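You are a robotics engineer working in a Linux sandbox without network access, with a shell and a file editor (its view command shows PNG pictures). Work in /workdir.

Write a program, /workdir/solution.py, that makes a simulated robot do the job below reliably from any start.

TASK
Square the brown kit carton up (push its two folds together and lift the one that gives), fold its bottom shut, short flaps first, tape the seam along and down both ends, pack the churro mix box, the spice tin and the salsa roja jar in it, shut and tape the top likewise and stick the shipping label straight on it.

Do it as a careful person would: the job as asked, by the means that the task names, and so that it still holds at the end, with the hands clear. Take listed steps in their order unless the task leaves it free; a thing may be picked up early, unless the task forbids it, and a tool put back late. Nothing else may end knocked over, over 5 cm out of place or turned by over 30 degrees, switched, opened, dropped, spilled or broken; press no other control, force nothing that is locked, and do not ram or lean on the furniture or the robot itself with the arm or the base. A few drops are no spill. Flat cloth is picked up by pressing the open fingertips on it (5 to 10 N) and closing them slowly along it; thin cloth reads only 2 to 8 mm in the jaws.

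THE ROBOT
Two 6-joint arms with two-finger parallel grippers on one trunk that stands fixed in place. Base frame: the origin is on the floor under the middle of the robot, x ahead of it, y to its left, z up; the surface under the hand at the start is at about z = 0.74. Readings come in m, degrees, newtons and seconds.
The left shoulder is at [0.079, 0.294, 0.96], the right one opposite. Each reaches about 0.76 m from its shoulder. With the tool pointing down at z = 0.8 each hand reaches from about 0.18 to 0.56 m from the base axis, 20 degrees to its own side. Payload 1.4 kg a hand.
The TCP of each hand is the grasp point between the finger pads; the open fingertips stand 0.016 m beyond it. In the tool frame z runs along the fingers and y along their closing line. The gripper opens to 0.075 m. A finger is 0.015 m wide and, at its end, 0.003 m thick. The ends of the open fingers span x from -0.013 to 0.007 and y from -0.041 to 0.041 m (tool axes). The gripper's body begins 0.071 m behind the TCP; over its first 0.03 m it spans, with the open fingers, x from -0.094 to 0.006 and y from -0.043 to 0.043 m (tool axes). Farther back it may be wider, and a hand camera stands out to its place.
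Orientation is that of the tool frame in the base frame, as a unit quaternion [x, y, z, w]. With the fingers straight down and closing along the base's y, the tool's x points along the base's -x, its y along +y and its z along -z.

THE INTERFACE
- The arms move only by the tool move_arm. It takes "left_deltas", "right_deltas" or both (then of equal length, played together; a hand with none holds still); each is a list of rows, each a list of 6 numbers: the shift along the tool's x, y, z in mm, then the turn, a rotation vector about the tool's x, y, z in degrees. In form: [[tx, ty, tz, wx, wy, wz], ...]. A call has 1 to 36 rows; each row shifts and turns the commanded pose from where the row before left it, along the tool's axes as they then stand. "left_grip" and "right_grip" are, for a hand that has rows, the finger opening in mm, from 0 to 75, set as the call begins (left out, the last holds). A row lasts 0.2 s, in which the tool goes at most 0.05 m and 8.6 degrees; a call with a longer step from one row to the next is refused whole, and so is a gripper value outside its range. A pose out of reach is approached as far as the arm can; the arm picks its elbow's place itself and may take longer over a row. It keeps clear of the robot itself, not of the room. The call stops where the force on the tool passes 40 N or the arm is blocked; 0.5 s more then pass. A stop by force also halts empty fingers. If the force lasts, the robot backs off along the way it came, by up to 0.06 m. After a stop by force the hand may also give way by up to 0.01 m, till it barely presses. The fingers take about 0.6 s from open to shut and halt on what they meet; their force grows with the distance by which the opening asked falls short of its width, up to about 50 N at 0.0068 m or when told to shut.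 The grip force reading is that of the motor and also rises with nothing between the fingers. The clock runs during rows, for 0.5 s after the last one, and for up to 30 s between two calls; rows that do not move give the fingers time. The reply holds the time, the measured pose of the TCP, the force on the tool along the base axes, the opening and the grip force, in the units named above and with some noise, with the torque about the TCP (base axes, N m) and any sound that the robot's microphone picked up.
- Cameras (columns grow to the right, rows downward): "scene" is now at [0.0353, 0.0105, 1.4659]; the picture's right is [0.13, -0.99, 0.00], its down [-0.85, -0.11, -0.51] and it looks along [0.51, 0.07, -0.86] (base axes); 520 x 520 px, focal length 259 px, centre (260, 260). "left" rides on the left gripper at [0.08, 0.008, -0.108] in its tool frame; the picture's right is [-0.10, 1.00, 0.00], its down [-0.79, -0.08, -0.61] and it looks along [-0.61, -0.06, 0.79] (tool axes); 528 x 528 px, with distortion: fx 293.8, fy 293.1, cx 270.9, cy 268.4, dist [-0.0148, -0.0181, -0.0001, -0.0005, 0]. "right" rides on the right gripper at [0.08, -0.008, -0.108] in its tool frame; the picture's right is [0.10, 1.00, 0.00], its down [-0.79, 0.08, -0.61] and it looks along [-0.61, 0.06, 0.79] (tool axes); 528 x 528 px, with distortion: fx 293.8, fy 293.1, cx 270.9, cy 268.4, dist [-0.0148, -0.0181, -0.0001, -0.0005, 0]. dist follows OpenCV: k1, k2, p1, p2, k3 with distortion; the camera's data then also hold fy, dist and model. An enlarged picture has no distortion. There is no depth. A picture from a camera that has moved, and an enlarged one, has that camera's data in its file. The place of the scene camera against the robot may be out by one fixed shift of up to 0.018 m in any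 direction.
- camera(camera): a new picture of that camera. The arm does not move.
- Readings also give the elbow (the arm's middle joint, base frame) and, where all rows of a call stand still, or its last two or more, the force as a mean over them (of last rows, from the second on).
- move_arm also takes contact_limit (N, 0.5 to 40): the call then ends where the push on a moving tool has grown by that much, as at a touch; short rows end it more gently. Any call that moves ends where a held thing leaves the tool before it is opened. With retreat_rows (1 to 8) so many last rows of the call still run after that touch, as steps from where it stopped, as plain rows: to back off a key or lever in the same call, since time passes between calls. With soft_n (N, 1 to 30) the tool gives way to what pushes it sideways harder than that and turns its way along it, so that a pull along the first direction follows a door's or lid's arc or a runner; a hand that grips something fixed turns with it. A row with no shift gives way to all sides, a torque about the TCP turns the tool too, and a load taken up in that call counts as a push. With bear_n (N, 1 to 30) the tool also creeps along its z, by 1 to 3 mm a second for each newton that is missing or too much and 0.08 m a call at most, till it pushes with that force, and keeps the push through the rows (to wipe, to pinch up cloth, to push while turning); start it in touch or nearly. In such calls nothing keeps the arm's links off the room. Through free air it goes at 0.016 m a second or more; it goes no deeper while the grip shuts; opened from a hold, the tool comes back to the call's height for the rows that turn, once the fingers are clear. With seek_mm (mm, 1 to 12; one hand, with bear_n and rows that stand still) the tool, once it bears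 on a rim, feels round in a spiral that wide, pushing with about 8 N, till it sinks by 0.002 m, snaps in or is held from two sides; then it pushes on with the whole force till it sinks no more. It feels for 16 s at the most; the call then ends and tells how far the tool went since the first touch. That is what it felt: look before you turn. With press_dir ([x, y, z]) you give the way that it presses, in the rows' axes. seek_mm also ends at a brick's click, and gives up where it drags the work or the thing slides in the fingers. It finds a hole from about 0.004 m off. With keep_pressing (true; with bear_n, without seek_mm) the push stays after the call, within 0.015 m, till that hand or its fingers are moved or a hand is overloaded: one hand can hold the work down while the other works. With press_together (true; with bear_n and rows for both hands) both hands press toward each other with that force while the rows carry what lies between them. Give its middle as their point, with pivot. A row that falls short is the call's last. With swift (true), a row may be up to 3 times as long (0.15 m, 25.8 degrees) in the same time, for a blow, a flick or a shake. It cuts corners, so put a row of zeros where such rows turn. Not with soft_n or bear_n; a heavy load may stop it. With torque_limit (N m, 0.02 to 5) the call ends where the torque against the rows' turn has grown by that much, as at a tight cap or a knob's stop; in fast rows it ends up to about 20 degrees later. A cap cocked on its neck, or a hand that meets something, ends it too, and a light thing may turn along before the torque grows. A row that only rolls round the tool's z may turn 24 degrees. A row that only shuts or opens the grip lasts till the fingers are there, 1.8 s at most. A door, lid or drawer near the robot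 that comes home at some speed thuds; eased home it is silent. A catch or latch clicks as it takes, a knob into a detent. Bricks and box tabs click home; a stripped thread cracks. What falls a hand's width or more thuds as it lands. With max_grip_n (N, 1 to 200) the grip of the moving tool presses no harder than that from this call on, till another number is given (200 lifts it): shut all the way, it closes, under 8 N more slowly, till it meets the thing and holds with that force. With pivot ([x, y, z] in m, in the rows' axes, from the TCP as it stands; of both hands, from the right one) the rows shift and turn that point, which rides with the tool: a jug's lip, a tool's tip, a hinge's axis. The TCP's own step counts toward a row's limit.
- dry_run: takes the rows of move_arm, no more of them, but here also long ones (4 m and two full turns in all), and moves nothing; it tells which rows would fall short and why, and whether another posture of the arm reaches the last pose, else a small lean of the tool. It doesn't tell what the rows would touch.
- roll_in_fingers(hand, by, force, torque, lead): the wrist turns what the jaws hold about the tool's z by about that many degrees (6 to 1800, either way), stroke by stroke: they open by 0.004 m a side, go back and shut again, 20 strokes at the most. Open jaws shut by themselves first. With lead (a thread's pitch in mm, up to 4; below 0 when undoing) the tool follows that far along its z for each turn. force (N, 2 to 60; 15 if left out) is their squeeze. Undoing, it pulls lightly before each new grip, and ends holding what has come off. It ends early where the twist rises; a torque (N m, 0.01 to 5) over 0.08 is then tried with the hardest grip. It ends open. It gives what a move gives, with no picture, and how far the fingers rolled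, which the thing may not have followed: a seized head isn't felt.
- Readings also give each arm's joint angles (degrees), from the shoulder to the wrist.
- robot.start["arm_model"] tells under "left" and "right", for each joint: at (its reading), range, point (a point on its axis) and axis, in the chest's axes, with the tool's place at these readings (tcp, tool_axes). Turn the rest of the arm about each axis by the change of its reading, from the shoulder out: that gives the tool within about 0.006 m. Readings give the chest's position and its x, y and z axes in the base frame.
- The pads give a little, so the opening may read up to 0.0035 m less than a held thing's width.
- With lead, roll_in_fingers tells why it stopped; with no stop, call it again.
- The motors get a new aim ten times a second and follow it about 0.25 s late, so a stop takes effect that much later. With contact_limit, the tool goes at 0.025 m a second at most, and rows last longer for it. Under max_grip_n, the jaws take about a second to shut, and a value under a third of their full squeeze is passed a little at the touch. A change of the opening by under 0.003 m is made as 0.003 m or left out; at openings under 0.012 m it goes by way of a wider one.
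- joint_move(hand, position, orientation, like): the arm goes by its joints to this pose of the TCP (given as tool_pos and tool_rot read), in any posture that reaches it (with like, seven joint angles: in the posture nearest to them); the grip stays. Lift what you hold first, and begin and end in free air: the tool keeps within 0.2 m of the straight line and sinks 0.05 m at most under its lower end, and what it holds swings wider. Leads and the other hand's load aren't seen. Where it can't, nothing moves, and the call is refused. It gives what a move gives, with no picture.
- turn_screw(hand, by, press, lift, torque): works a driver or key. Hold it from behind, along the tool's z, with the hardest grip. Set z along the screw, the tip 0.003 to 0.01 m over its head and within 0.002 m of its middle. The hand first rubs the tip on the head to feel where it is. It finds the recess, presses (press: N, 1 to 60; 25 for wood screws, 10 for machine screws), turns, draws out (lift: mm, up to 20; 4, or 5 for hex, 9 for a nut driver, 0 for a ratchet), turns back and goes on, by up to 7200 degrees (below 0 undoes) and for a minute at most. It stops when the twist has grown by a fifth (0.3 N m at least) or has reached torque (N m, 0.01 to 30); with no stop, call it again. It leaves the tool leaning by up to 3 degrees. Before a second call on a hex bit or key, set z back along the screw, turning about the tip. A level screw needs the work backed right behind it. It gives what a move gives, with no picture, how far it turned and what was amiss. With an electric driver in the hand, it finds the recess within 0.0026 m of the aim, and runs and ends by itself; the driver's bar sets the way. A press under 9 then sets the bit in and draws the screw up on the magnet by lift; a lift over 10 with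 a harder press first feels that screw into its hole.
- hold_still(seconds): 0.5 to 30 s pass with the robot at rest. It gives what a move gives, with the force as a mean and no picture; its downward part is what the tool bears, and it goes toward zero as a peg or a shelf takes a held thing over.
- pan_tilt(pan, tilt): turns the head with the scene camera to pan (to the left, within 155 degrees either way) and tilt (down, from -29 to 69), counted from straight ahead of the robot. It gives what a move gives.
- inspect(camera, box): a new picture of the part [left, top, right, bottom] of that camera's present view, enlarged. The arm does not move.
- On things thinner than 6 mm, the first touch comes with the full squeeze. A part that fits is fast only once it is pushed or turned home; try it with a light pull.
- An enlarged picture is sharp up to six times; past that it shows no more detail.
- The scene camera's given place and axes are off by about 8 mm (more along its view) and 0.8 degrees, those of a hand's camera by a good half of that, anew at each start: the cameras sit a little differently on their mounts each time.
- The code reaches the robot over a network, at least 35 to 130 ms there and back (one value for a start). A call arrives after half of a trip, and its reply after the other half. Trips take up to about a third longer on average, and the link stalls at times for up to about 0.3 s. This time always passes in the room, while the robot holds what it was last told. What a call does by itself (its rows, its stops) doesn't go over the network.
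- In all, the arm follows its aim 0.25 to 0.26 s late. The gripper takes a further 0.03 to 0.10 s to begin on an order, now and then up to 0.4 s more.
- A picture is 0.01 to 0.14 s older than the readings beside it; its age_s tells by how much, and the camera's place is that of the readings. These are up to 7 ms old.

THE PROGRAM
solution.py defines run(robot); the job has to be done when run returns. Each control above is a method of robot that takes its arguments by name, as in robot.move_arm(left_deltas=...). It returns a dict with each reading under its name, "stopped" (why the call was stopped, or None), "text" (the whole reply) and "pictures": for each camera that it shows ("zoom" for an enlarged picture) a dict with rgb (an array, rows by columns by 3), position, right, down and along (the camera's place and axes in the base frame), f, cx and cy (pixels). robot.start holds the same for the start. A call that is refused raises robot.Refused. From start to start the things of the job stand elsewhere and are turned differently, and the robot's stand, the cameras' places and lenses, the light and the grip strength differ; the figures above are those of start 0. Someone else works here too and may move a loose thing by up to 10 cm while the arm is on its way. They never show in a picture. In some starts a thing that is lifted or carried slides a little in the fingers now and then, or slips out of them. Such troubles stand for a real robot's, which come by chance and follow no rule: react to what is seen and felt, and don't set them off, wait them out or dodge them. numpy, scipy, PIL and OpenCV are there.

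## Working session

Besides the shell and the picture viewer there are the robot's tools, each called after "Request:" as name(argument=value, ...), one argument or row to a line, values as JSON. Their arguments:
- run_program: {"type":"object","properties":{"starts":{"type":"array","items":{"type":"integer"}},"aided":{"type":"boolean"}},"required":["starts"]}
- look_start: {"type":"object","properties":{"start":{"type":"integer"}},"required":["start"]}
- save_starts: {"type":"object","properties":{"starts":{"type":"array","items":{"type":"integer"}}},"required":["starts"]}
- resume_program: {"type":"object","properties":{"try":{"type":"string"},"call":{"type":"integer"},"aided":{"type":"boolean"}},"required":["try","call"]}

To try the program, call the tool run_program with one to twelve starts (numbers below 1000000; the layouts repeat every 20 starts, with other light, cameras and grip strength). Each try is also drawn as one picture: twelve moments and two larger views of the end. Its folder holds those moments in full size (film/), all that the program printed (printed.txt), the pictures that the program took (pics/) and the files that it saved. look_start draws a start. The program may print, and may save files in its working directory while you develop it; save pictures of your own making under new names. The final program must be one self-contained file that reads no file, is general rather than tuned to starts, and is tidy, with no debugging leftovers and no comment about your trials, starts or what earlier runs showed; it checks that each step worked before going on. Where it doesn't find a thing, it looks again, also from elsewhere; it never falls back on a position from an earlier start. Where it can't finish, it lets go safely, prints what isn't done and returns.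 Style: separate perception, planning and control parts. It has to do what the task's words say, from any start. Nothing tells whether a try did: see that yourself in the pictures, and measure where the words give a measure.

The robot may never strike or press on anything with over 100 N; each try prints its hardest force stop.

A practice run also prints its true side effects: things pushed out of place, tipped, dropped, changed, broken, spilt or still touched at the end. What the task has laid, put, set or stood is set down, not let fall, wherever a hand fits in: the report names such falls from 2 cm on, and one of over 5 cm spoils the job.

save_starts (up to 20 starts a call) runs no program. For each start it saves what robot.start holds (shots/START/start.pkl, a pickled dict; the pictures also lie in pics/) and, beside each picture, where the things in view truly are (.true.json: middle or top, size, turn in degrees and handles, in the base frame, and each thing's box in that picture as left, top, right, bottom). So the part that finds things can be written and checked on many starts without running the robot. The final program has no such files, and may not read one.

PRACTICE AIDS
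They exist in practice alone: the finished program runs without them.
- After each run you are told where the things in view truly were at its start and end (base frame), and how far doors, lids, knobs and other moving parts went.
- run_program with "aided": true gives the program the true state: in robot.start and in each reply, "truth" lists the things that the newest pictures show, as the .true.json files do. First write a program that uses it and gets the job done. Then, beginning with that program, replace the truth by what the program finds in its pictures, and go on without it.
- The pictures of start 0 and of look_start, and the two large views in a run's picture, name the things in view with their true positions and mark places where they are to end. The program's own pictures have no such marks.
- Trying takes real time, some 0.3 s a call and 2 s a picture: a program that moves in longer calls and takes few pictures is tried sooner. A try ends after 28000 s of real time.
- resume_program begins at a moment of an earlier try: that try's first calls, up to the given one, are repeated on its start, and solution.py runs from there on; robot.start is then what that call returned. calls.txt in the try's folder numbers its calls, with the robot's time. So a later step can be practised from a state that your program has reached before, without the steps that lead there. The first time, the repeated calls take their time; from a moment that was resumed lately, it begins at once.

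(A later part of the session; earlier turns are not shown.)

```bash
cd /workdir; cat src/70_bench.py
```

```text
# ======================================================================================
# Control: keeping track of the things on the table, and carrying them
# ======================================================================================

SURE, LIKELY = .4, .3  # the least fits at which a thing counts as seen
NEAR, FAR = (.02, .02, 8), (.12, .12, 30)


class NoWay(Failure):
    """No plan was found, so nothing has moved."""


def planned(plan, score, what):
    if score <= -9:
        raise NoWay(f"there is no way to {what}")
    return plan


class Bench:
    def __init__(self, robot):
        self.room = Room()
        self.rig = Rig(robot, self.room)
        self.table = None
        self.carton = None
        self.poses, self.homes = {}, {}
        self.packed = {}  # poses in the carton
        self.fallen = {}  # the poses at which things have slipped out of the fingers

    def rest(self, *hands):
        goals = {hand: rest_pose(hand) for hand in hands if gap(self.rig.tool(hand), rest_pose(hand))[0] > .04}
        if goals:
            self.rig.travel(goals)

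    def idle_hands(self):
        return [hand for hand in HANDS if self.rig.idle(hand)]

    def overview(self):
        return [self.rig.view("scene", CORNERS * [.3, .24, .04] + [.5, y, TABLE + .04]) for y in (.25, -.17, -.6)]

    def survey(self):
        """Finds all things and calibrates the arms and cameras on them."""
        rig, room = self.rig, self.room
        room.solids["unknown"] = UNKNOWN
        rig.face_table()
        rig.travel({hand: rest_pose(hand) for hand in HANDS}, dict.fromkeys(HANDS, OPEN))
        views = self.overview()
        self.table, (carton, fit) = find_table(views), find_flat_carton(views)
        if fit < .15:
            raise Failure("the flat carton is not to be seen")
        carton = carton.place
        found = {name: find_thing(views, name, whereabouts(name, carton, self.table)) for name in SHAPES}
        looks = [look_poses(hand, apply(planar(*carton, TABLE), [.075 - .11 * SIDE[hand], 0, 0]), room.without(), 5)
                 for hand in HANDS]
        for poses in zip(*looks):
            rig.travel(dict(zip(HANDS, poses)))
            views += [rig.view(hand) for hand in HANDS]
        calibration, carton, places, share = calibrate(views, carton, {n: p for n, (p, q) in found.items() if q > SURE})
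        if share < .6:
            raise Failure("the cameras do not agree on the things' places")
        rig.recalibrate(calibration)
        self.table = find_table(views[:3])
        room.solids[LEAFLET] = leaflet_solids(find_leaflet(views[:3], carton)[0])
        self.note_carton(Carton(carton, corner=FLAT))
        self.poses = {}
        for name, place in places.items():
            self.confirm(name, views, resting(name, *place))
        for name in sorted(set(SHAPES) - set(self.poses)):
            self.find(name, whereabouts(name, carton, self.table), views)
        del room.solids["unknown"]

    def note(self, name, T):
        self.poses[name], self.room.solids[name] = T, thing_solids(name, T)
        if name == LABEL:
            self.room.solids["feeder"] = [solid(T, FEEDER_SIZE, FEEDER_MIDDLE)]

    def note_carton(self, carton):
        self.carton, self.room.solids["carton"] = carton, sheets(carton.faces())

    def look_from(self, hand, target):
        rig = self.rig
        rig.travel({hand: look_poses(hand, target, self.room.without(), 1, rig.body(OTHER[hand]))[0]}, {hand: OPEN})
        return rig.view(hand)

    def sight_carton(self, *guesses, hand=None):
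        """The best fit of the carton in a new view, near the guesses or else far around them; the first is favoured."""
        middle = self.carton.T[:3, 3]
        views = [self.look_from(hand, middle) if hand else self.rig.view("scene", middle + CORNERS * [.2, .25, .1])]
        fits = [fit_carton(views, guess, NEAR) for guess in guesses]
        if max(fit for _, fit in fits) < .5:
            fits += [fit_carton(views, guess, FAR) for guess in guesses]
        carton, fit = fits[np.argmax([fit + .04 * (k % len(guesses) == 0) for k, (_, fit) in enumerate(fits)])]
        skews = (-7, 7) if fit < .5 and carton.loose and carton.corner > 70 else ()
        return max([(carton, fit)] + [fit_carton(views, carton.but(corner=carton.corner + skew), NEAR) for skew in skews],
                   key=lambda found: found[1])

    def see_carton(self, *other_guesses):
        """Measures the carton; if need be with the idle hands out of the way, and then with their cameras."""
        found = self.sight_carton(self.carton, *other_guesses)
        for hand in [None] * bool(self.idle_hands()) + self.idle_hands()[::-1]:
            if found[1] < SURE:
                self.rest(*set(self.idle_hands()) - {hand})
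                found = max(found, self.sight_carton(self.carton, *other_guesses, hand=hand), key=lambda found: found[1])
        if found[1] > LIKELY:
            self.note_carton(found[0])
        return found[1] > LIKELY

    def expect_carton(self):
        """Makes sure that the carton has stayed in its place while the hands came to it."""
        carton, fit = self.sight_carton(self.carton)
        if fit > SURE and carton.off(self.carton.place) > .016:
            self.note_carton(carton)
            raise Failure("the carton is not where it was")

    def confirm(self, name, views, T):
        """Whether the views show the thing about at this pose; if so, its true pose is noted."""
        lie = lie_of(name, T)
        place, fit = fit_thing(views, name, place_of(T), (.012, .012, 8), lie)
        if fit > SURE:
            self.note(name, resting(name, *place) @ lie)
        return fit > SURE

    def find(self, name, where=None, views=()):
        """Looks for a thing with the scene camera, then with the idle hands from above."""
        where = where or on_table(self.table)
        others = [apply(T, ROLL * (other == GUN)) for other, T in self.poses.items()
                  if other != name and other in self.room.solids]

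        def allowed(lie):
            def holds(x, y):
                inside = (np.abs(apply(inv(self.carton.ground), np.stack([x, y, 0 * x], -1))[..., :2]) < [END + .01, FLANK + .01]).all(-1)
                boxed = inside & (self.carton.stance != LYING and lie[2, 3] < .09)
                return np.all([where(x, y), ~boxed] + [np.hypot(x - p[0], y - p[1]) > .04 for p in others], 0)
            return holds

        if not views:
            self.rest(*self.idle_hands())
        views, lies = list(views) or self.overview(), [FLAT_LIE]
        hands = sorted(self.idle_hands(), reverse=name == GUN)
        lookouts = [(hand, (self.table[0] + depth, SIDE[hand] * y))
                    for hand in hands for depth, y in ((.15, .15), (.25, .05), (.15, .35 if hand == LEFT else .5))]
        if name in self.fallen:
            lies += fallen_lies(name) + [pose((self.carton.lid[2, 3] + BOARD - TABLE) * Z)] * int(self.carton.long.min() > 80)
            lookouts = [(hand, self.fallen[name][:2, 3]) for hand in hands[:1]] + lookouts
        for hand, target in [(None, None)] + lookouts:
            if hand:
                self.rest(*set(self.idle_hands()) - {hand})
                views.append(self.look_from(hand, np.array([*target, TABLE])))
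            place, fit, lie = max(((*find_thing(some, name, allowed(lie), lie), lie) for some in (views, views[-1:]) for lie in lies),
                                  key=lambda found: found[1] + .15 * (found[2] is FLAT_LIE))
            if fit > SURE:
                return self.note(name, resting(name, *place) @ lie)
        raise Failure(f"the {name} is not to be seen")

    def take(self, hand, name, grasp):
        """Picks a thing up; false, after a new look for it, if it is not where it was or is missed."""
        rig, believed = self.rig, self.poses[name]
        rig.travel({hand: backed(believed @ grasp, APPROACH)}, {hand: OPEN})
        views = [rig.view(hand)]
        neighbours = [other for other in GOODS if other != name and other in self.room.solids and gap(self.poses[other], believed)[0] < .13]
        for other in neighbours:
            self.confirm(other, views, self.poses[other])
        if not self.confirm(name, views, believed):
            self.find(name)
            self.note(name, min(self.poses[name] @ symmetries(name), key=lambda T: gap(T, believed)[1]))
            if (np.array(gap(self.poses[name], believed)) > [.015, 16 if name == JAR else 10]).any():
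                return False
            rig.travel({hand: backed(self.poses[name] @ grasp, APPROACH)}, {hand: OPEN})
        at, balls = self.poses[name] @ grasp, hand_balls(OPEN)
        if any(clearance(apply(at, balls[:, :3]), balls[:, 3], self.room.solids[other]) < -.001 for other in neighbours):
            return False
        rig.stroke({hand: [backed(at, .045), at]}, wait=.2)
        if gap(rig.tool(hand), at)[0] < .012:
            rig.grip({hand: 0}, max_grip_n=SQUEEZES[name])
            if abs(rig.widths[hand] - gripped_width(name, grasp[:3, 1])) < .006:
                del self.room.solids[name]
                self.homes.setdefault(name, self.poses[name])
                rig.loads[hand] = Load(name, inv(rig.tool(hand)) @ self.poses[name], WEIGHTS[name], ROLL * (name == GUN))
                rig.stroke({hand: [shifted(at, (.05 if name == GUN else .02) * Z)]})
                return True
        rig.grip({hand: OPEN}, max_grip_n=200)
        rig.stroke({hand: [backed(at, APPROACH)]})
        self.find(name)
        return False

    def gun_has_pivoted(self):
        """Looks whether the gun's weight has turned it between the pads, and if so notes how it is held now."""
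        rig, load = self.rig, self.rig.loads[RIGHT]
        angle = find_droop(rig.view(RIGHT, bare=[RIGHT]), rig.tool(RIGHT), load.T)
        if abs(angle) > 7:
            rig.loads[RIGHT] = Load(GUN, drooped(load.T, angle), load.weight, ROLL)
        return abs(angle) > 7

    def put(self, hand, goal):
        """Sets what the hand holds down at the goal and backs away."""
        rig = self.rig
        if rig.loads[hand].name == GUN:
            self.gun_has_pivoted()
        load = rig.loads[hand]
        at = goal @ inv(load.T)
        rig.travel({hand: shifted(at, (.04 if load.name == GUN else .02) * Z)})
        rig.stroke({hand: [shifted(at, -.002 * Z)]}, speed=.08)
        if not rig.holds(hand):
            raise Failure(f"the {load.name} has slipped out of the fingers")
        rig.loads[hand] = None
        rig.stroke({hand: [at]})
        rig.grip({hand: OPEN}, max_grip_n=200)
        self.note(load.name, resting(load.name, *place_of(rig.tool(hand) @ load.T)))
        rig.stroke({hand: [backed(at, APPROACH)]}, speed=.2)
        if not self.confirm(load.name, [rig.view(hand)], self.poses[load.name]):
            self.find(load.name)

    def carry(self, name, choose, hands=HANDS):
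        """Carries a thing to the best of the goals; choose() gives these and their costs."""
        for _ in range(3):
            hand, grasp, goal = plan_transfer(name, self.poses[name], *choose(), self.room.without(name), hands)
            self.rest(*set(self.idle_hands()) - {hand})
            if self.take(hand, name, grasp):
                return self.put(hand, goal)
        raise Failure(f"the {name} could not be picked up")

    def lay_flat(self, name):
        """Rolls a fallen thing back, a quarter turn at a time: it is let go where it tips the rest of the way."""
        def choose():
            quarters = quarters_rolled(self.poses[name])
            places = free_places(name, self.poses[name][:2, 3], self.table, self.room.without(name, "table"), Swept(cartons=[self.carton]))
            rolls = (-105, -112) if abs(quarters) == 2 else (28 * quarters, 38 * quarters)
            goals = [places @ pose(rise * Z) @ tipped(name, roll) for rise in (0, .013) for roll in rolls]
            return np.concatenate(goals), np.concatenate([effort(places, self.poses[name]) + .15 * k for k in range(4)])

        for _ in range(4):
            if (np.array(gap(lie_of(name, self.poses[name]), FLAT_LIE)) < [.005, 5]).all():
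                return
            self.carry(name, choose)
        raise Failure(f"the {name} does not lie as it should")

    def retrieve(self, name):
        """Sees to a thing that has slipped out of the fingers."""
        if name not in self.room.solids:
            T = inv(self.carton.ground) @ self.fallen[name]
            if name in GOODS and self.carton.stance == ON_BOTTOM and (np.abs(T[:2, 3]) < [END - .02, FLANK - .02]).all():
                self.packed[name] = resting_in(name, T)
                return
            self.find(name)
        self.lay_flat(name)

    def back_off(self):
        """Draws the hands back from whatever they touch, each the way that gains it most room."""
        rig, solids = self.rig, self.room.without()
        for hand in HANDS:
            if rig.loads[hand] and not rig.holds(hand):
                self.fallen[rig.loads[hand].name] = rig.tool(hand) @ rig.loads[hand].T
                rig.loads[hand] = None
            if not rig.loads[hand] and rig.openings[hand] < rig.widths[hand] - .0015:
                rig.grip({hand: min(rig.widths[hand] + .015, OPEN)}, max_grip_n=200)
        with contextlib.suppress(Stopped):
            rig.relax()
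        for hand in 4 * sorted(HANDS, key=lambda hand: bool(rig.loads[hand])):
            T = rig.tool(hand)
            ways = unit([Z, -T[:3, 2], Z - T[:3, 2], Z - T[:3, 2] + SIDE[hand] * Y - X, Z + SIDE[hand] * Y, Z + X])
            q, margin = inverse(hand, np.array([T] + [shifted(T, .04 * way) for way in ways]))
            body = arm_balls(hand, q, rig.balls(hand))
            rooms = np.minimum([clearance(*body, solids), apart(body, rig.body(OTHER[hand])) - .01], .04)
            gains = np.where(margin > 0, rooms.min(0) + rooms.sum(0), -1)
            if rooms[:, 0].min() < .025 and gains[1:].max() > -1:
                rig.stroke({hand: [shifted(T, .04 * ways[gains[1:].argmax()])]}, speed=.08, heedless=True)

    def let_go(self):
        """Frees the hands, sets down what they hold and takes them to their rests."""
        self.back_off()
        self.rest(*self.idle_hands())
        for hand in HANDS:
            load = self.rig.loads[hand]
            if load and load.name != LABEL:
                self.put(hand, self.poses[load.name])
        self.rest(*HANDS)
```

```bash
cd /workdir; cat src/10_arm.py src/50_room.py src/52_handling.py
```

```text
# ======================================================================================
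# The arms: kinematics and shape
# ======================================================================================

HANDS = LEFT, RIGHT = "left", "right"
SIDE = {LEFT: 1, RIGHT: -1}
OTHER = {LEFT: RIGHT, RIGHT: LEFT}
LIMITS = np.array([[-148, 173], [-88, 118], [2, 175], [-88, 88], [2, 178], [-118, 118.]])
STIFFNESS = np.array([80, 80, 80, 10, 10, 10.])  # of the joints, N m / rad
UPPER_ARM, FOREARM, FOREARM_RISE, WRIST, HAND, HAND_OFFSET = .264, .245, .06, .074, .1663, .044
OPEN = .075


def chain(hand, q):
    """Tool pose, joint places and joint axes for joint angles of shape (..., 6)."""
    s = SIDE[hand]
    q1, q2, q3, q4, q5, q6 = np.moveaxis(np.radians(q), -1, 0)[..., None]
    out = np.cos(q1) * X - s * np.sin(q1) * Y
    across = np.cos(q1) * Y + s * np.sin(q1) * X
    base = np.array([.06, .3 * s, .96]) + 0 * out
    shoulder = base + .02 * out
    elbow = shoulder + UPPER_ARM * (np.sin(q2) * out + np.cos(q2) * Z)
    c, d = np.sin(q2 + q3), -np.cos(q2 + q3)
    cuff = elbow + FOREARM * (c * out - d * Z) + FOREARM_RISE * (d * out + c * Z)
    c, d = np.sin(q2 + q3 + q4), -np.cos(q2 + q3 + q4)
    ahead, under = c * out - d * Z, -d * out - c * Z
    wrist = cuff + WRIST * ahead
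    z = ahead * np.sin(q5) - s * across * np.cos(q5)
    x = under * np.cos(q6) - s * np.cross(z, under) * np.sin(q6)
    T = np.zeros(out.shape[:-1] + (4, 4))
    T[..., :3, :] = np.stack([x, np.cross(z, x), z, wrist + HAND * z + HAND_OFFSET * x], -1)
    T[..., 3, 3] = 1
    places = np.stack([base, shoulder, elbow, cuff, wrist, wrist], -2)
    axes = np.stack([-s * Z + 0 * out, across, across, across, -s * under, -s * z], -2)
    return T, places, axes


def forward(hand, q):
    return chain(hand, q)[0]


def inverse(hand, T):
    """Joint angles for tool poses (..., 4, 4) and their margin to the limits (negative: out of reach)."""
    s = SIDE[hand]
    T = np.asarray(T)
    x, z = T[..., :3, 0], T[..., :3, 2]
    w = T[..., :3, 3] - HAND * z - HAND_OFFSET * x - [.06, .3 * s, .96]
    out = unit(w * [1, 1, 0])
    across = np.cross(Z, out)
    pitch = np.arctan2(-z[..., 2], (z * out).sum(-1))
    pitch = np.where(pitch < -1.75, pitch + 2 * np.pi, pitch)
    r = (w * out).sum(-1) - .02 - WRIST * np.cos(pitch)
    h = w[..., 2] + WRIST * np.sin(pitch)
    a, b, d = UPPER_ARM, np.hypot(FOREARM, FOREARM_RISE), np.hypot(r, h)
    bend = np.arccos(np.clip((d * d - a * a - b * b) / (2 * a * b), -1, 1))
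    q2 = np.arctan2(r, h) - np.arctan2(b * np.sin(bend), a + b * np.cos(bend))
    q3 = bend + np.arctan2(FOREARM_RISE, FOREARM)
    under = -np.sin(pitch)[..., None] * out - np.cos(pitch)[..., None] * Z
    q = np.degrees(np.stack([
        -s * np.arctan2(out[..., 1], out[..., 0]), q2, q3, pitch - q2 - q3 + np.pi / 2,
        np.pi / 2 + s * np.arcsin(np.clip((z * across).sum(-1), -1, 1)),
        -s * np.arctan2((x * np.cross(z, under)).sum(-1), (x * under).sum(-1))], -1))
    margin = np.minimum(q - LIMITS[:, 0], LIMITS[:, 1] - q).min(-1)
    return q, np.minimum(margin, np.degrees(bend) - 12 - 1000 * np.maximum(d - a - b, 0))


def reaching(hand, T):
    """The joint angles for a pose that is in reach or nearly so."""
    q = np.clip(inverse(hand, T)[0], *LIMITS.T)
    if (np.array(gap(forward(hand, q), T)) > [.025, 12]).any():
        raise Failure(f"a pose is out of the {hand} arm's reach")
    return q


def raised(hand, T, height):
    """The pose lifted by the height, or by as much of it as the arm can."""
    poses = np.array([shifted(T, up * Z) for up in np.linspace(height, 0, 5)])
    return poses[np.minimum(inverse(hand, poses)[1], 0).argmax()]


def jacobian(hand, q, local):
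    """How a point of the tool moves with the joints (..., 3, 6), per radian."""
    T, places, axes = chain(hand, q)
    return np.swapaxes(np.cross(axes, apply_all(T, local)[..., None, :] - places), -1, -2)


def give(hand, q, local, force):
    """The angles by which the soft joints yield when a point of the tool exerts a force."""
    return np.degrees((jacobian(hand, q, local) * np.asarray(force)[..., None]).sum(-2) / STIFFNESS)


def straining(hand, q, local, force):
    """The give for as much of a force as the arm can exert without counting as blocked, and that share of the force."""
    yielding = give(hand, q, local, force)
    A, B = forward(hand, q), forward(hand, q + yielding)
    distance = np.linalg.norm(A[..., :3, 3] - B[..., :3, 3], axis=-1)
    angle = np.degrees(np.arccos(np.clip(((A * B)[..., :3, :3].sum((-1, -2)) - 1) / 2, -1, 1)))
    excess = np.max([distance / .135, angle / 24, (distance - .0027 * np.linalg.norm(force, axis=-1)) / .07], 0)
    share = 1 / np.maximum(excess, 1)
    return share[..., None] * yielding, share


def compliance(hand, q, local):
    """How far a point of the tool gives way to a force (3 x 3, m / N)."""
    J = jacobian(hand, q, local)
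    return J / STIFFNESS @ J.T


def fingertip(width=0., finger=0):
    """The end of one finger (1 or -1), or the middle between both (0), in the tool frame."""
    return np.array([-.002, finger * (width / 2 + .0015), .016])


def finger_edges(width):
    """Points along the edges of both fingers, in the tool frame."""
    return np.array([(x, f * (width / 2 + y), .016 - back) for back in np.arange(0, .066, .002) for f in (-1, 1)
                     for x in (.005, -.008 - 1.3 * back) for y in (0, .003 + .3 * back)])


def hand_balls(width):
    """The hand as balls (x, y, z, radius) in the tool frame."""
    slices = [(.013, .003, (.002, -.005)), (.002, .005, (0, -.01, -.021)),
              (-.012, .007, (-.002, -.014, -.026, -.037)), (-.028, .0105, (-.005, -.022, -.039, -.055)),
              (-.048, .015, (-.01, -.033, -.056, -.079))]
    balls = [(x, f * (width / 2 + r - .001), z, r) for z, r, xs in slices for x in xs for f in (-1, 1)]
    balls += [(x, y, -.085, .021) for x in (-.075, -.044, -.013) for y in (-.024, .024)]
    balls += [(x, 0, -.064, .016) for x in (-.078, -.044, -.01)] + [(-.044, 0, z, .035) for z in (-.12, -.145, -.17)]
    return np.array(balls + [(.08, 0, -.115, .019)] + [(x, 0, -.12, .011) for x in (.01, .031, .052)])


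def arm_balls(hand, q, tool_balls):
    """Middles (..., n, 3) and radii (n) of the balls of an arm and of what rides on its tool."""
    T, places, axes = chain(hand, q)
    riding = np.einsum("...ij,nj->...ni", T[..., :3, :3], tool_balls[:, :3]) + T[..., None, :3, 3]
    links = [(1, t) for t in (0, .25, .5, .75)] + [(2, t) for t in (0, .2, .4, .6, .8)] + [(3, 0), (3, .5)]
    fixed = np.stack([places[..., k, :] * (1 - t) + places[..., k + 1, :] * t for k, t in links], -2)
    motor = np.stack([places[..., 4, :] + SIDE[hand] * out * axes[..., 4, :] for out in (.04, .072)], -2)
    return np.concatenate([riding, fixed, motor], -2), np.r_[tool_balls[:, 3], [.05] * 9, .042, .04, .038, .038]


# ======================================================================================
# Planning: clearance and routes
# ======================================================================================

NO_BALLS = np.zeros((0, 4))
PLATFORM = [(pose([.145, 0, .873]), np.array([.005, .43, .02])), (pose([.045, 0, .873]), np.array([.105, .2, .02]))]  # under the shoulders
PEDESTAL = PLATFORM + [(pose([0, 0, .9]), np.array([.06, .06, .6])), (pose([.03, .01, 1.5]), np.array([.09, .12, .09]))]


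class Aim:
    """A tool pose, with the force that a point of the tool is to exert there."""

    def __init__(self, T, force=(0, 0, 0), at=fingertip()):
        self.T, self.force, self.at = T, np.array(force, float), at

    def toward(self, other, t):
        return Aim(between(self.T, other.T, t), self.force * (1 - t) + other.force * t, other.at)


def solid(T, size, middle=(0, 0, 0)):
    """An obstacle: a pose and half sizes."""
    return T @ pose(middle), np.asarray(size) / 2


def sheets(faces):
    """Obstacles for boards with these faces."""
    solids = []
    for a, b, c, d in faces:
        axes = frame(np.cross(b - a, d - a), b - a)
        solids.append(solid(pose((a + c) / 2, axes), [np.linalg.norm(b - a), np.linalg.norm(d - a), BOARD]))
    return solids


UNKNOWN = [solid(pose([.7, -.1, TABLE]), [1.1, 2.2, .16]), solid(pose([.9, -.2, TABLE]), [.5, 1., .62])]


def leaflet_solids(place):
    foot = planar(*place, TABLE) @ pose([0, 0, 0], rot(X, -LEAFLET_LEAN))
    return [solid(foot, [LEAFLET_SIZE[0], .06, LEAFLET_SIZE[1]], [0, .03, LEAFLET_SIZE[1] / 2])]


def thing_solids(name, T):
    if name == GUN:
        return [solid(T, HANDLE), solid(T, [.1, .1, .058], ROLL), solid(T, [.075, .06, .058], [.21, -.02, 0]),
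                solid(T, [.07, .05, .01], [.06, .02, -.024])]
    if name == LABEL:
        return [solid(T, LABEL_SIZE + [0, 0, .004])]
    return [solid(T, GOODS[name])]


def thing_balls(name, T):
    """A thing as balls, in the frame in which it has the pose T."""
    if name == GUN:
        balls = [(x, 0, 0, .017) for x in (-.045, -.015, .015, .045)]
        balls += [(*(ROLL + .03 * heading(a)), .028) for a in range(0, 360, 45)]
        balls += [(*(p + z * Z), .012) for p in (ROLLER, (.215, -.01, 0), (.195, -.02, 0)) for z in (-.017, 0, .017)]
    else:
        size = LABEL_SIZE + .004 if name == LABEL else GOODS[name]
        radius = size.min() / 2
        balls = [(*((size / 2 - radius) * [x, y, 0]), radius) for x in (-1, 0, 1) for y in (-1, 0, 1)]
    balls = np.array(balls)
    return np.c_[apply(T, balls[:, :3]), balls[:, 3]]


def clearance(middles, radii, solids):
    """The least distance between balls (..., n, 3) and obstacles."""
    least = np.full(middles.shape[:-2], 1.)
    for T, half in solids:
        over = np.abs((middles - T[:3, 3]) @ T[:3, :3]) - half
        distance = np.sqrt((np.maximum(over, 0) ** 2).sum(-1)) + np.minimum(over.max(-1), 0)
        least = np.minimum(least, (distance - radii).min(-1))
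    return least


def apart(first, second):
    """The least distance between two sets of balls."""
    (a, a_radii), (b, b_radii) = first, second
    square = (a * a).sum(-1)[..., :, None] + (b * b).sum(-1)[..., None, :] - 2 * a @ np.swapaxes(b, -1, -2)
    return (np.sqrt(np.maximum(square, 0)) - a_radii[:, None] - b_radii).min((-1, -2))


class Room:
    """The obstacles by name."""

    def __init__(self):
        self.solids = {"table": [solid(pose([.7, -.1, TABLE - .058]), [1.1, 2.2, .1])], "robot": PEDESTAL}

    def without(self, *names):
        return [s for name, solids in self.solids.items() if name not in names for s in solids]


def ease(hand, poses, balls, solids):
    """For tool poses (..., 4, 4): the joints' margin and the clearance of the arm."""
    q, margin = inverse(hand, poses)
    clear = np.full(margin.shape, -1.)
    if (margin > 0).any():
        clear[margin > 0] = clearance(*arm_balls(hand, q[margin > 0], balls), solids)
    return margin, clear


def merit(hand, strokes, balls, solids, enough=.02):
    """For strokes (n, steps, 4, 4): positive where all steps are in reach and clear, 1 where they amply are."""
    strokes = np.asarray(strokes)
    result = np.minimum((inverse(hand, strokes)[1].min(-1) - 3) / 12, 1)
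    for part in np.array_split(np.flatnonzero(result > 0), 1 + len(result) * strokes.shape[1] // 2000):
        if len(part):
            result[part] = np.minimum(result[part], ease(hand, strokes[part], balls, solids)[1].min(-1) / enough)
    return result


def joint_line(hand, a, b, step=.02):
    """Joint angles from a to b, so close that no part of the arm jumps farther than the step."""
    travel = np.radians(np.abs(b - a)) @ [.5, .5, .4, .28, .22, .14]
    return np.linspace(a, b, 2 + int(travel / step))


def find_route(hand, start, goal, balls, solids, other, known=(), ample=.025):
    """Joint waypoints from start to goal that keep clear of the obstacles and of the other arm's balls; known ones are tried too."""
    def room(q):
        own = arm_balls(hand, q, balls)
        return np.minimum(clearance(*own, solids), apart(own, other) - .01)

    ends = np.array([start, goal])
    end_room, end_tools = room(ends), forward(hand, ends)

    def passable(q):
        away = np.linalg.norm(forward(hand, q)[:, None, :3, 3] - end_tools[:, :3, 3], axis=-1)
        return room(q) >= np.minimum((end_room - .003 + .15 * away).min(1), ample)

    if passable(joint_line(hand, start, goal)).all():
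        return [start, goal]
    random = np.random.default_rng(0)
    near = [shifted(backed(T, back), up * Z) for T in end_tools for back in (0, .05, .1) for up in (0, .05, .11, .2)]
    q, margin = inverse(hand, np.array(near))
    nodes = np.vstack([ends, q[margin > 1], rest_angles(hand), *known])
    blocked = set()
    for count in (30, 80, 150):
        mixes = start + (goal - start) * random.uniform(-.1, 1.1, (count, 6)) + random.normal(0, 1, (count, 6)) * [15, 20, 20, 25, 20, 20]
        mixes = np.clip(mixes, LIMITS[:, 0] + 3, LIMITS[:, 1] - 3)
        mixes = mixes[np.abs(inverse(hand, forward(hand, mixes))[0] - mixes).max(1) < .1]
        nodes = np.vstack([nodes, mixes[passable(mixes)]])
        cost = np.linalg.norm((nodes[:, None] - nodes) * [1.5, 1.5, 1.2, .8, .7, .5], axis=-1) + 15
        queue, done = [(cost[0, 1], 0., [0])], set()
        for _ in range(400):
            if not queue:
                break
            _, length, path = heapq.heappop(queue)
            last, leg = path[-1], tuple(path[-2:])
            if last in done or leg in blocked:
                continue
            if len(leg) == 2 and not passable(joint_line(hand, *nodes[list(leg)])).all():
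                blocked.add(leg)
                continue
            if last == 1:
                return list(nodes[path])
            done.add(last)
            for k in set(range(len(nodes))) - done:
                heapq.heappush(queue, (length + cost[last, k] + cost[k, 1] * (k != 1), length + cost[last, k], path + [k]))
    if ample > .02:
        return find_route(hand, start, goal, balls, solids, other, known, .012)
    raise Failure(f"no clear way for the {hand} arm")


def rest_pose(hand):
    """Where a hand waits, out of the way and of the cameras' sight."""
    out = heading(55 * SIDE[hand])
    return pose([.06, .3 * SIDE[hand], 1.03] + .27 * out, frame(-Z + .15 * out, -out))


def rest_angles(hand):
    return inverse(hand, rest_pose(hand))[0]


# ======================================================================================
# Planning: looking, picking and placing
# ======================================================================================

EYE, SIGHT = np.array([.08, 0, -.108]), unit([-.27, 0, 1])  # the hand camera and its freest line of sight
APPROACH = .07
FROM_HANDLE = np.array([-.025, 0, 0])  # a fallen gun is taken this much farther from its side plate
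WEIGHTS = {BOX: 1.4, TIN: .7, JAR: 1.4, GUN: 4.5, LABEL: 0}
SQUEEZES = {BOX: 12, TIN: 12, JAR: 15, GUN: 200}


def look_poses(hand, target, solids, count, other=None):
    """Poses on the hand's own side, clear of the other arm, from which it sees the target, with the wrist set most differently."""
    random = np.random.default_rng(0)
    sights = unit(random.normal(0, .5, (1200, 3)) * [1, 1, 0] - Z)
    poses = np.array([placed(frame(sight, heading(random.uniform(0, 360))) @ frame(SIGHT, X).T, EYE,
                             target - random.uniform(.32, .45) * sight) for sight in sights])
    poses = poses[SIDE[hand] * (poses[:, 1, 3] - target[1]) > 0]
    poses = poses[merit(hand, poses[:, None], hand_balls(OPEN), solids, .04) > .9]
    if other and len(poses):
        poses = poses[apart(arm_balls(hand, inverse(hand, poses)[0], hand_balls(OPEN)), other) > .05]
    if len(poses) < count:
        raise Failure(f"the {hand} hand finds no place to look from")
    wrists = inverse(hand, poses)[0][:, 3:] * [1, 1, .6]
    chosen = [np.linalg.norm(wrists - wrists.mean(0), axis=1).argmin()]
    while len(chosen) < count:
        chosen.append(np.linalg.norm(wrists[:, None] - wrists[chosen], axis=-1).min(1).argmax())
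    return poses[sorted(chosen, key=lambda k: wrists[k, 2])]


def gun_grasp(side, lean, roll=0):
    """A grasp on the gun's handle; side 1 has the hand's camera toward the roller."""
    return pose([.045, 0, -.004], rot(X, roll) @ rot(Y, -lean) @ frame(-Z, side * X))


def grasps(name):
    """Tool poses on a thing, in its frame, and how much each is disliked."""
    if name == GUN:
        choices = [(gun_grasp(side, lean, roll), abs(lean) / 150 + abs(roll) / 25)
                   for side in (-1, 1) for lean in range(-20, 61, 10) for roll in (0, -8, 8, -16, 16)]
    else:
        height = .023 - GOODS[name][2] / 2
        choices = [(pose(height * Z, frame(-Z, heading(yaw)) @ rot(X, roll) @ rot(Y, lean)), abs(lean) / 150 + abs(roll) / 25)
                   for yaw in range(0, 360, 20 if name == JAR else 180) for roll in ((0,) if name == JAR else (-10, 0, 10))
                   for lean in (-45, -30, -15, 0, 12, 24)]
    return np.array([grasp for grasp, _ in choices]), np.array([dislike for _, dislike in choices])


def handling(hand, poses, grips, solids):
    """The merit (poses, grips) of taking or leaving a thing at each pose with each grasp."""
    at = (poses[:, None] @ grips).reshape(-1, 4, 4)
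    strokes = np.stack([at, at @ pose(-APPROACH * Z), pose(.04 * Z) @ at], 1)
    return merit(hand, strokes, hand_balls(OPEN), solids, .012).reshape(len(poses), len(grips))


def effort(goals, start, turning=1 / 300):
    """A cost for carrying a thing from its start to each goal."""
    turns = wrap(np.degrees(np.arctan2(goals[:, 1, 0], goals[:, 0, 0])) - azimuth(start[:3, 0]))
    return 2 * np.linalg.norm(goals[:, :3, 3] - start[:3, 3], axis=1) + turning * np.abs(turns)


def plan_transfer(name, start, goals, costs, solids, hands=HANDS):
    """The best hand, grasp and goal for carrying a thing from start to one of the goals."""
    grips, dislikes = grasps(name)
    quarters = quarters_rolled(start)
    grips = pose(FROM_HANDLE * (name == GUN and quarters != 0), rot(X, -90 * quarters)) @ grips
    picks = {hand: handling(hand, start[None], grips, solids)[0] for hand in hands}
    order, best, plan = np.argsort(costs)[:500], -np.inf, None
    for first, hand in itertools.product(range(0, len(order), 25), hands):
        some = order[first:first + 25]
        usable = np.flatnonzero((picks[hand] > 0) & (picks[hand] - dislikes - costs[some[0]] > best))
        if len(usable):
            merits = np.minimum(handling(hand, goals[some], grips[usable], solids), picks[hand][usable])
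            scores = np.where(merits > 0, merits - dislikes[usable] - costs[some, None], -np.inf)
            goal, grip = np.unravel_index(scores.argmax(), scores.shape)
            if scores.max() > best:
                best, plan = scores.max(), (hand, grips[usable[grip]], goals[some[goal]])
    if plan is None:
        raise Failure(f"no way to carry the {name}")
    return plan


def balls_at(name, poses):
    balls = thing_balls(name, np.eye(4))
    return balls[:, :3] @ np.swapaxes(poses[..., :3, :3], -1, -2) + poses[..., None, :3, 3], balls[:, 3]


def free_places(name, near, table, solids, swept, reach=.4):
    """Poses on the table at which a thing is clear of the obstacles and of all that will pass."""
    front, left, right = table
    step, yaws = {GUN: (.04, range(0, 360, 15)), JAR: (.015, [0])}.get(name, (.02, range(0, 360, 30)))
    poses = np.array([resting(name, x, y, yaw) for x in np.arange(front + .04, .68, step) for y in np.arange(left - .04, right, -step)
                      if np.hypot(x - near[0], y - near[1]) < reach for yaw in yaws])
    middles, radii = balls_at(name, poses)
    keep = ((middles[..., :2] - radii[:, None] > [front + .01, right + .01]) & (middles[..., 1:2] + radii[:, None] < left - .01)).all((1, 2))
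    keep[keep] = swept.distance(middles[keep], radii) > .012
    keep[keep] = clearance(middles[keep], radii, solids) > .015
    return poses[keep]


class Swept:
    """What will pass over the table: the arms on their strokes (hand, poses, opening), and the carton."""

    def __init__(self, strokes=(), cartons=()):
        self.strokes, self.cartons = list(strokes), list(cartons)

    def __add__(self, other):
        return Swept(self.strokes + other.strokes, self.cartons + other.cartons)

    @staticmethod
    def cells(points):
        return np.round((points[..., :2] - GRID[0, 0, :2]) / GRID_STEP).astype(int)

    def arms(self, wider=0.):
        return [arm_balls(hand, inverse(hand, np.array(poses))[0], hand_balls(width + wider)) for hand, poses, width in self.strokes]

    def distance(self, middles, radii):
        """How far a thing of these balls (..., n, 3) lies from all that passes lower than its top."""
        top, free = (middles[..., 2] + radii).max(initial=TABLE) + .01, np.ones(GRID.shape[:2], np.uint8)
        for passing, sizes in self.arms(.03):
            sections = sizes ** 2 - np.maximum(passing[..., 2] - top, 0) ** 2
            for (i, j), section in zip(self.cells(passing[sections > 0]), sections[sections > 0]):
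                cv2.circle(free, (int(j), int(i)), int(np.sqrt(section) / GRID_STEP + .5), 0, -1)
        for carton in self.cartons:
            cv2.fillConvexPoly(free, cv2.convexHull(self.cells(carton.faces().reshape(-1, 3))[:, ::-1].astype(np.int32)), 0)
        cells = np.clip(self.cells(middles), 0, np.array(free.shape) - 1)
        return (cv2.distanceTransform(free, cv2.DIST_L2, 5)[cells[..., 0], cells[..., 1]] * GRID_STEP - radii).min(-1)

    def room(self, name, poses):
        """The distance of a thing at each of these poses (..., 4, 4)."""
        return self.distance(*balls_at(name, poses))

    def hits(self, name, T):
        return (Swept(cartons=self.cartons).room(name, T) < .004
                or any(clearance(*balls, thing_solids(name, T)).min() < .003 for balls in self.arms()))
```

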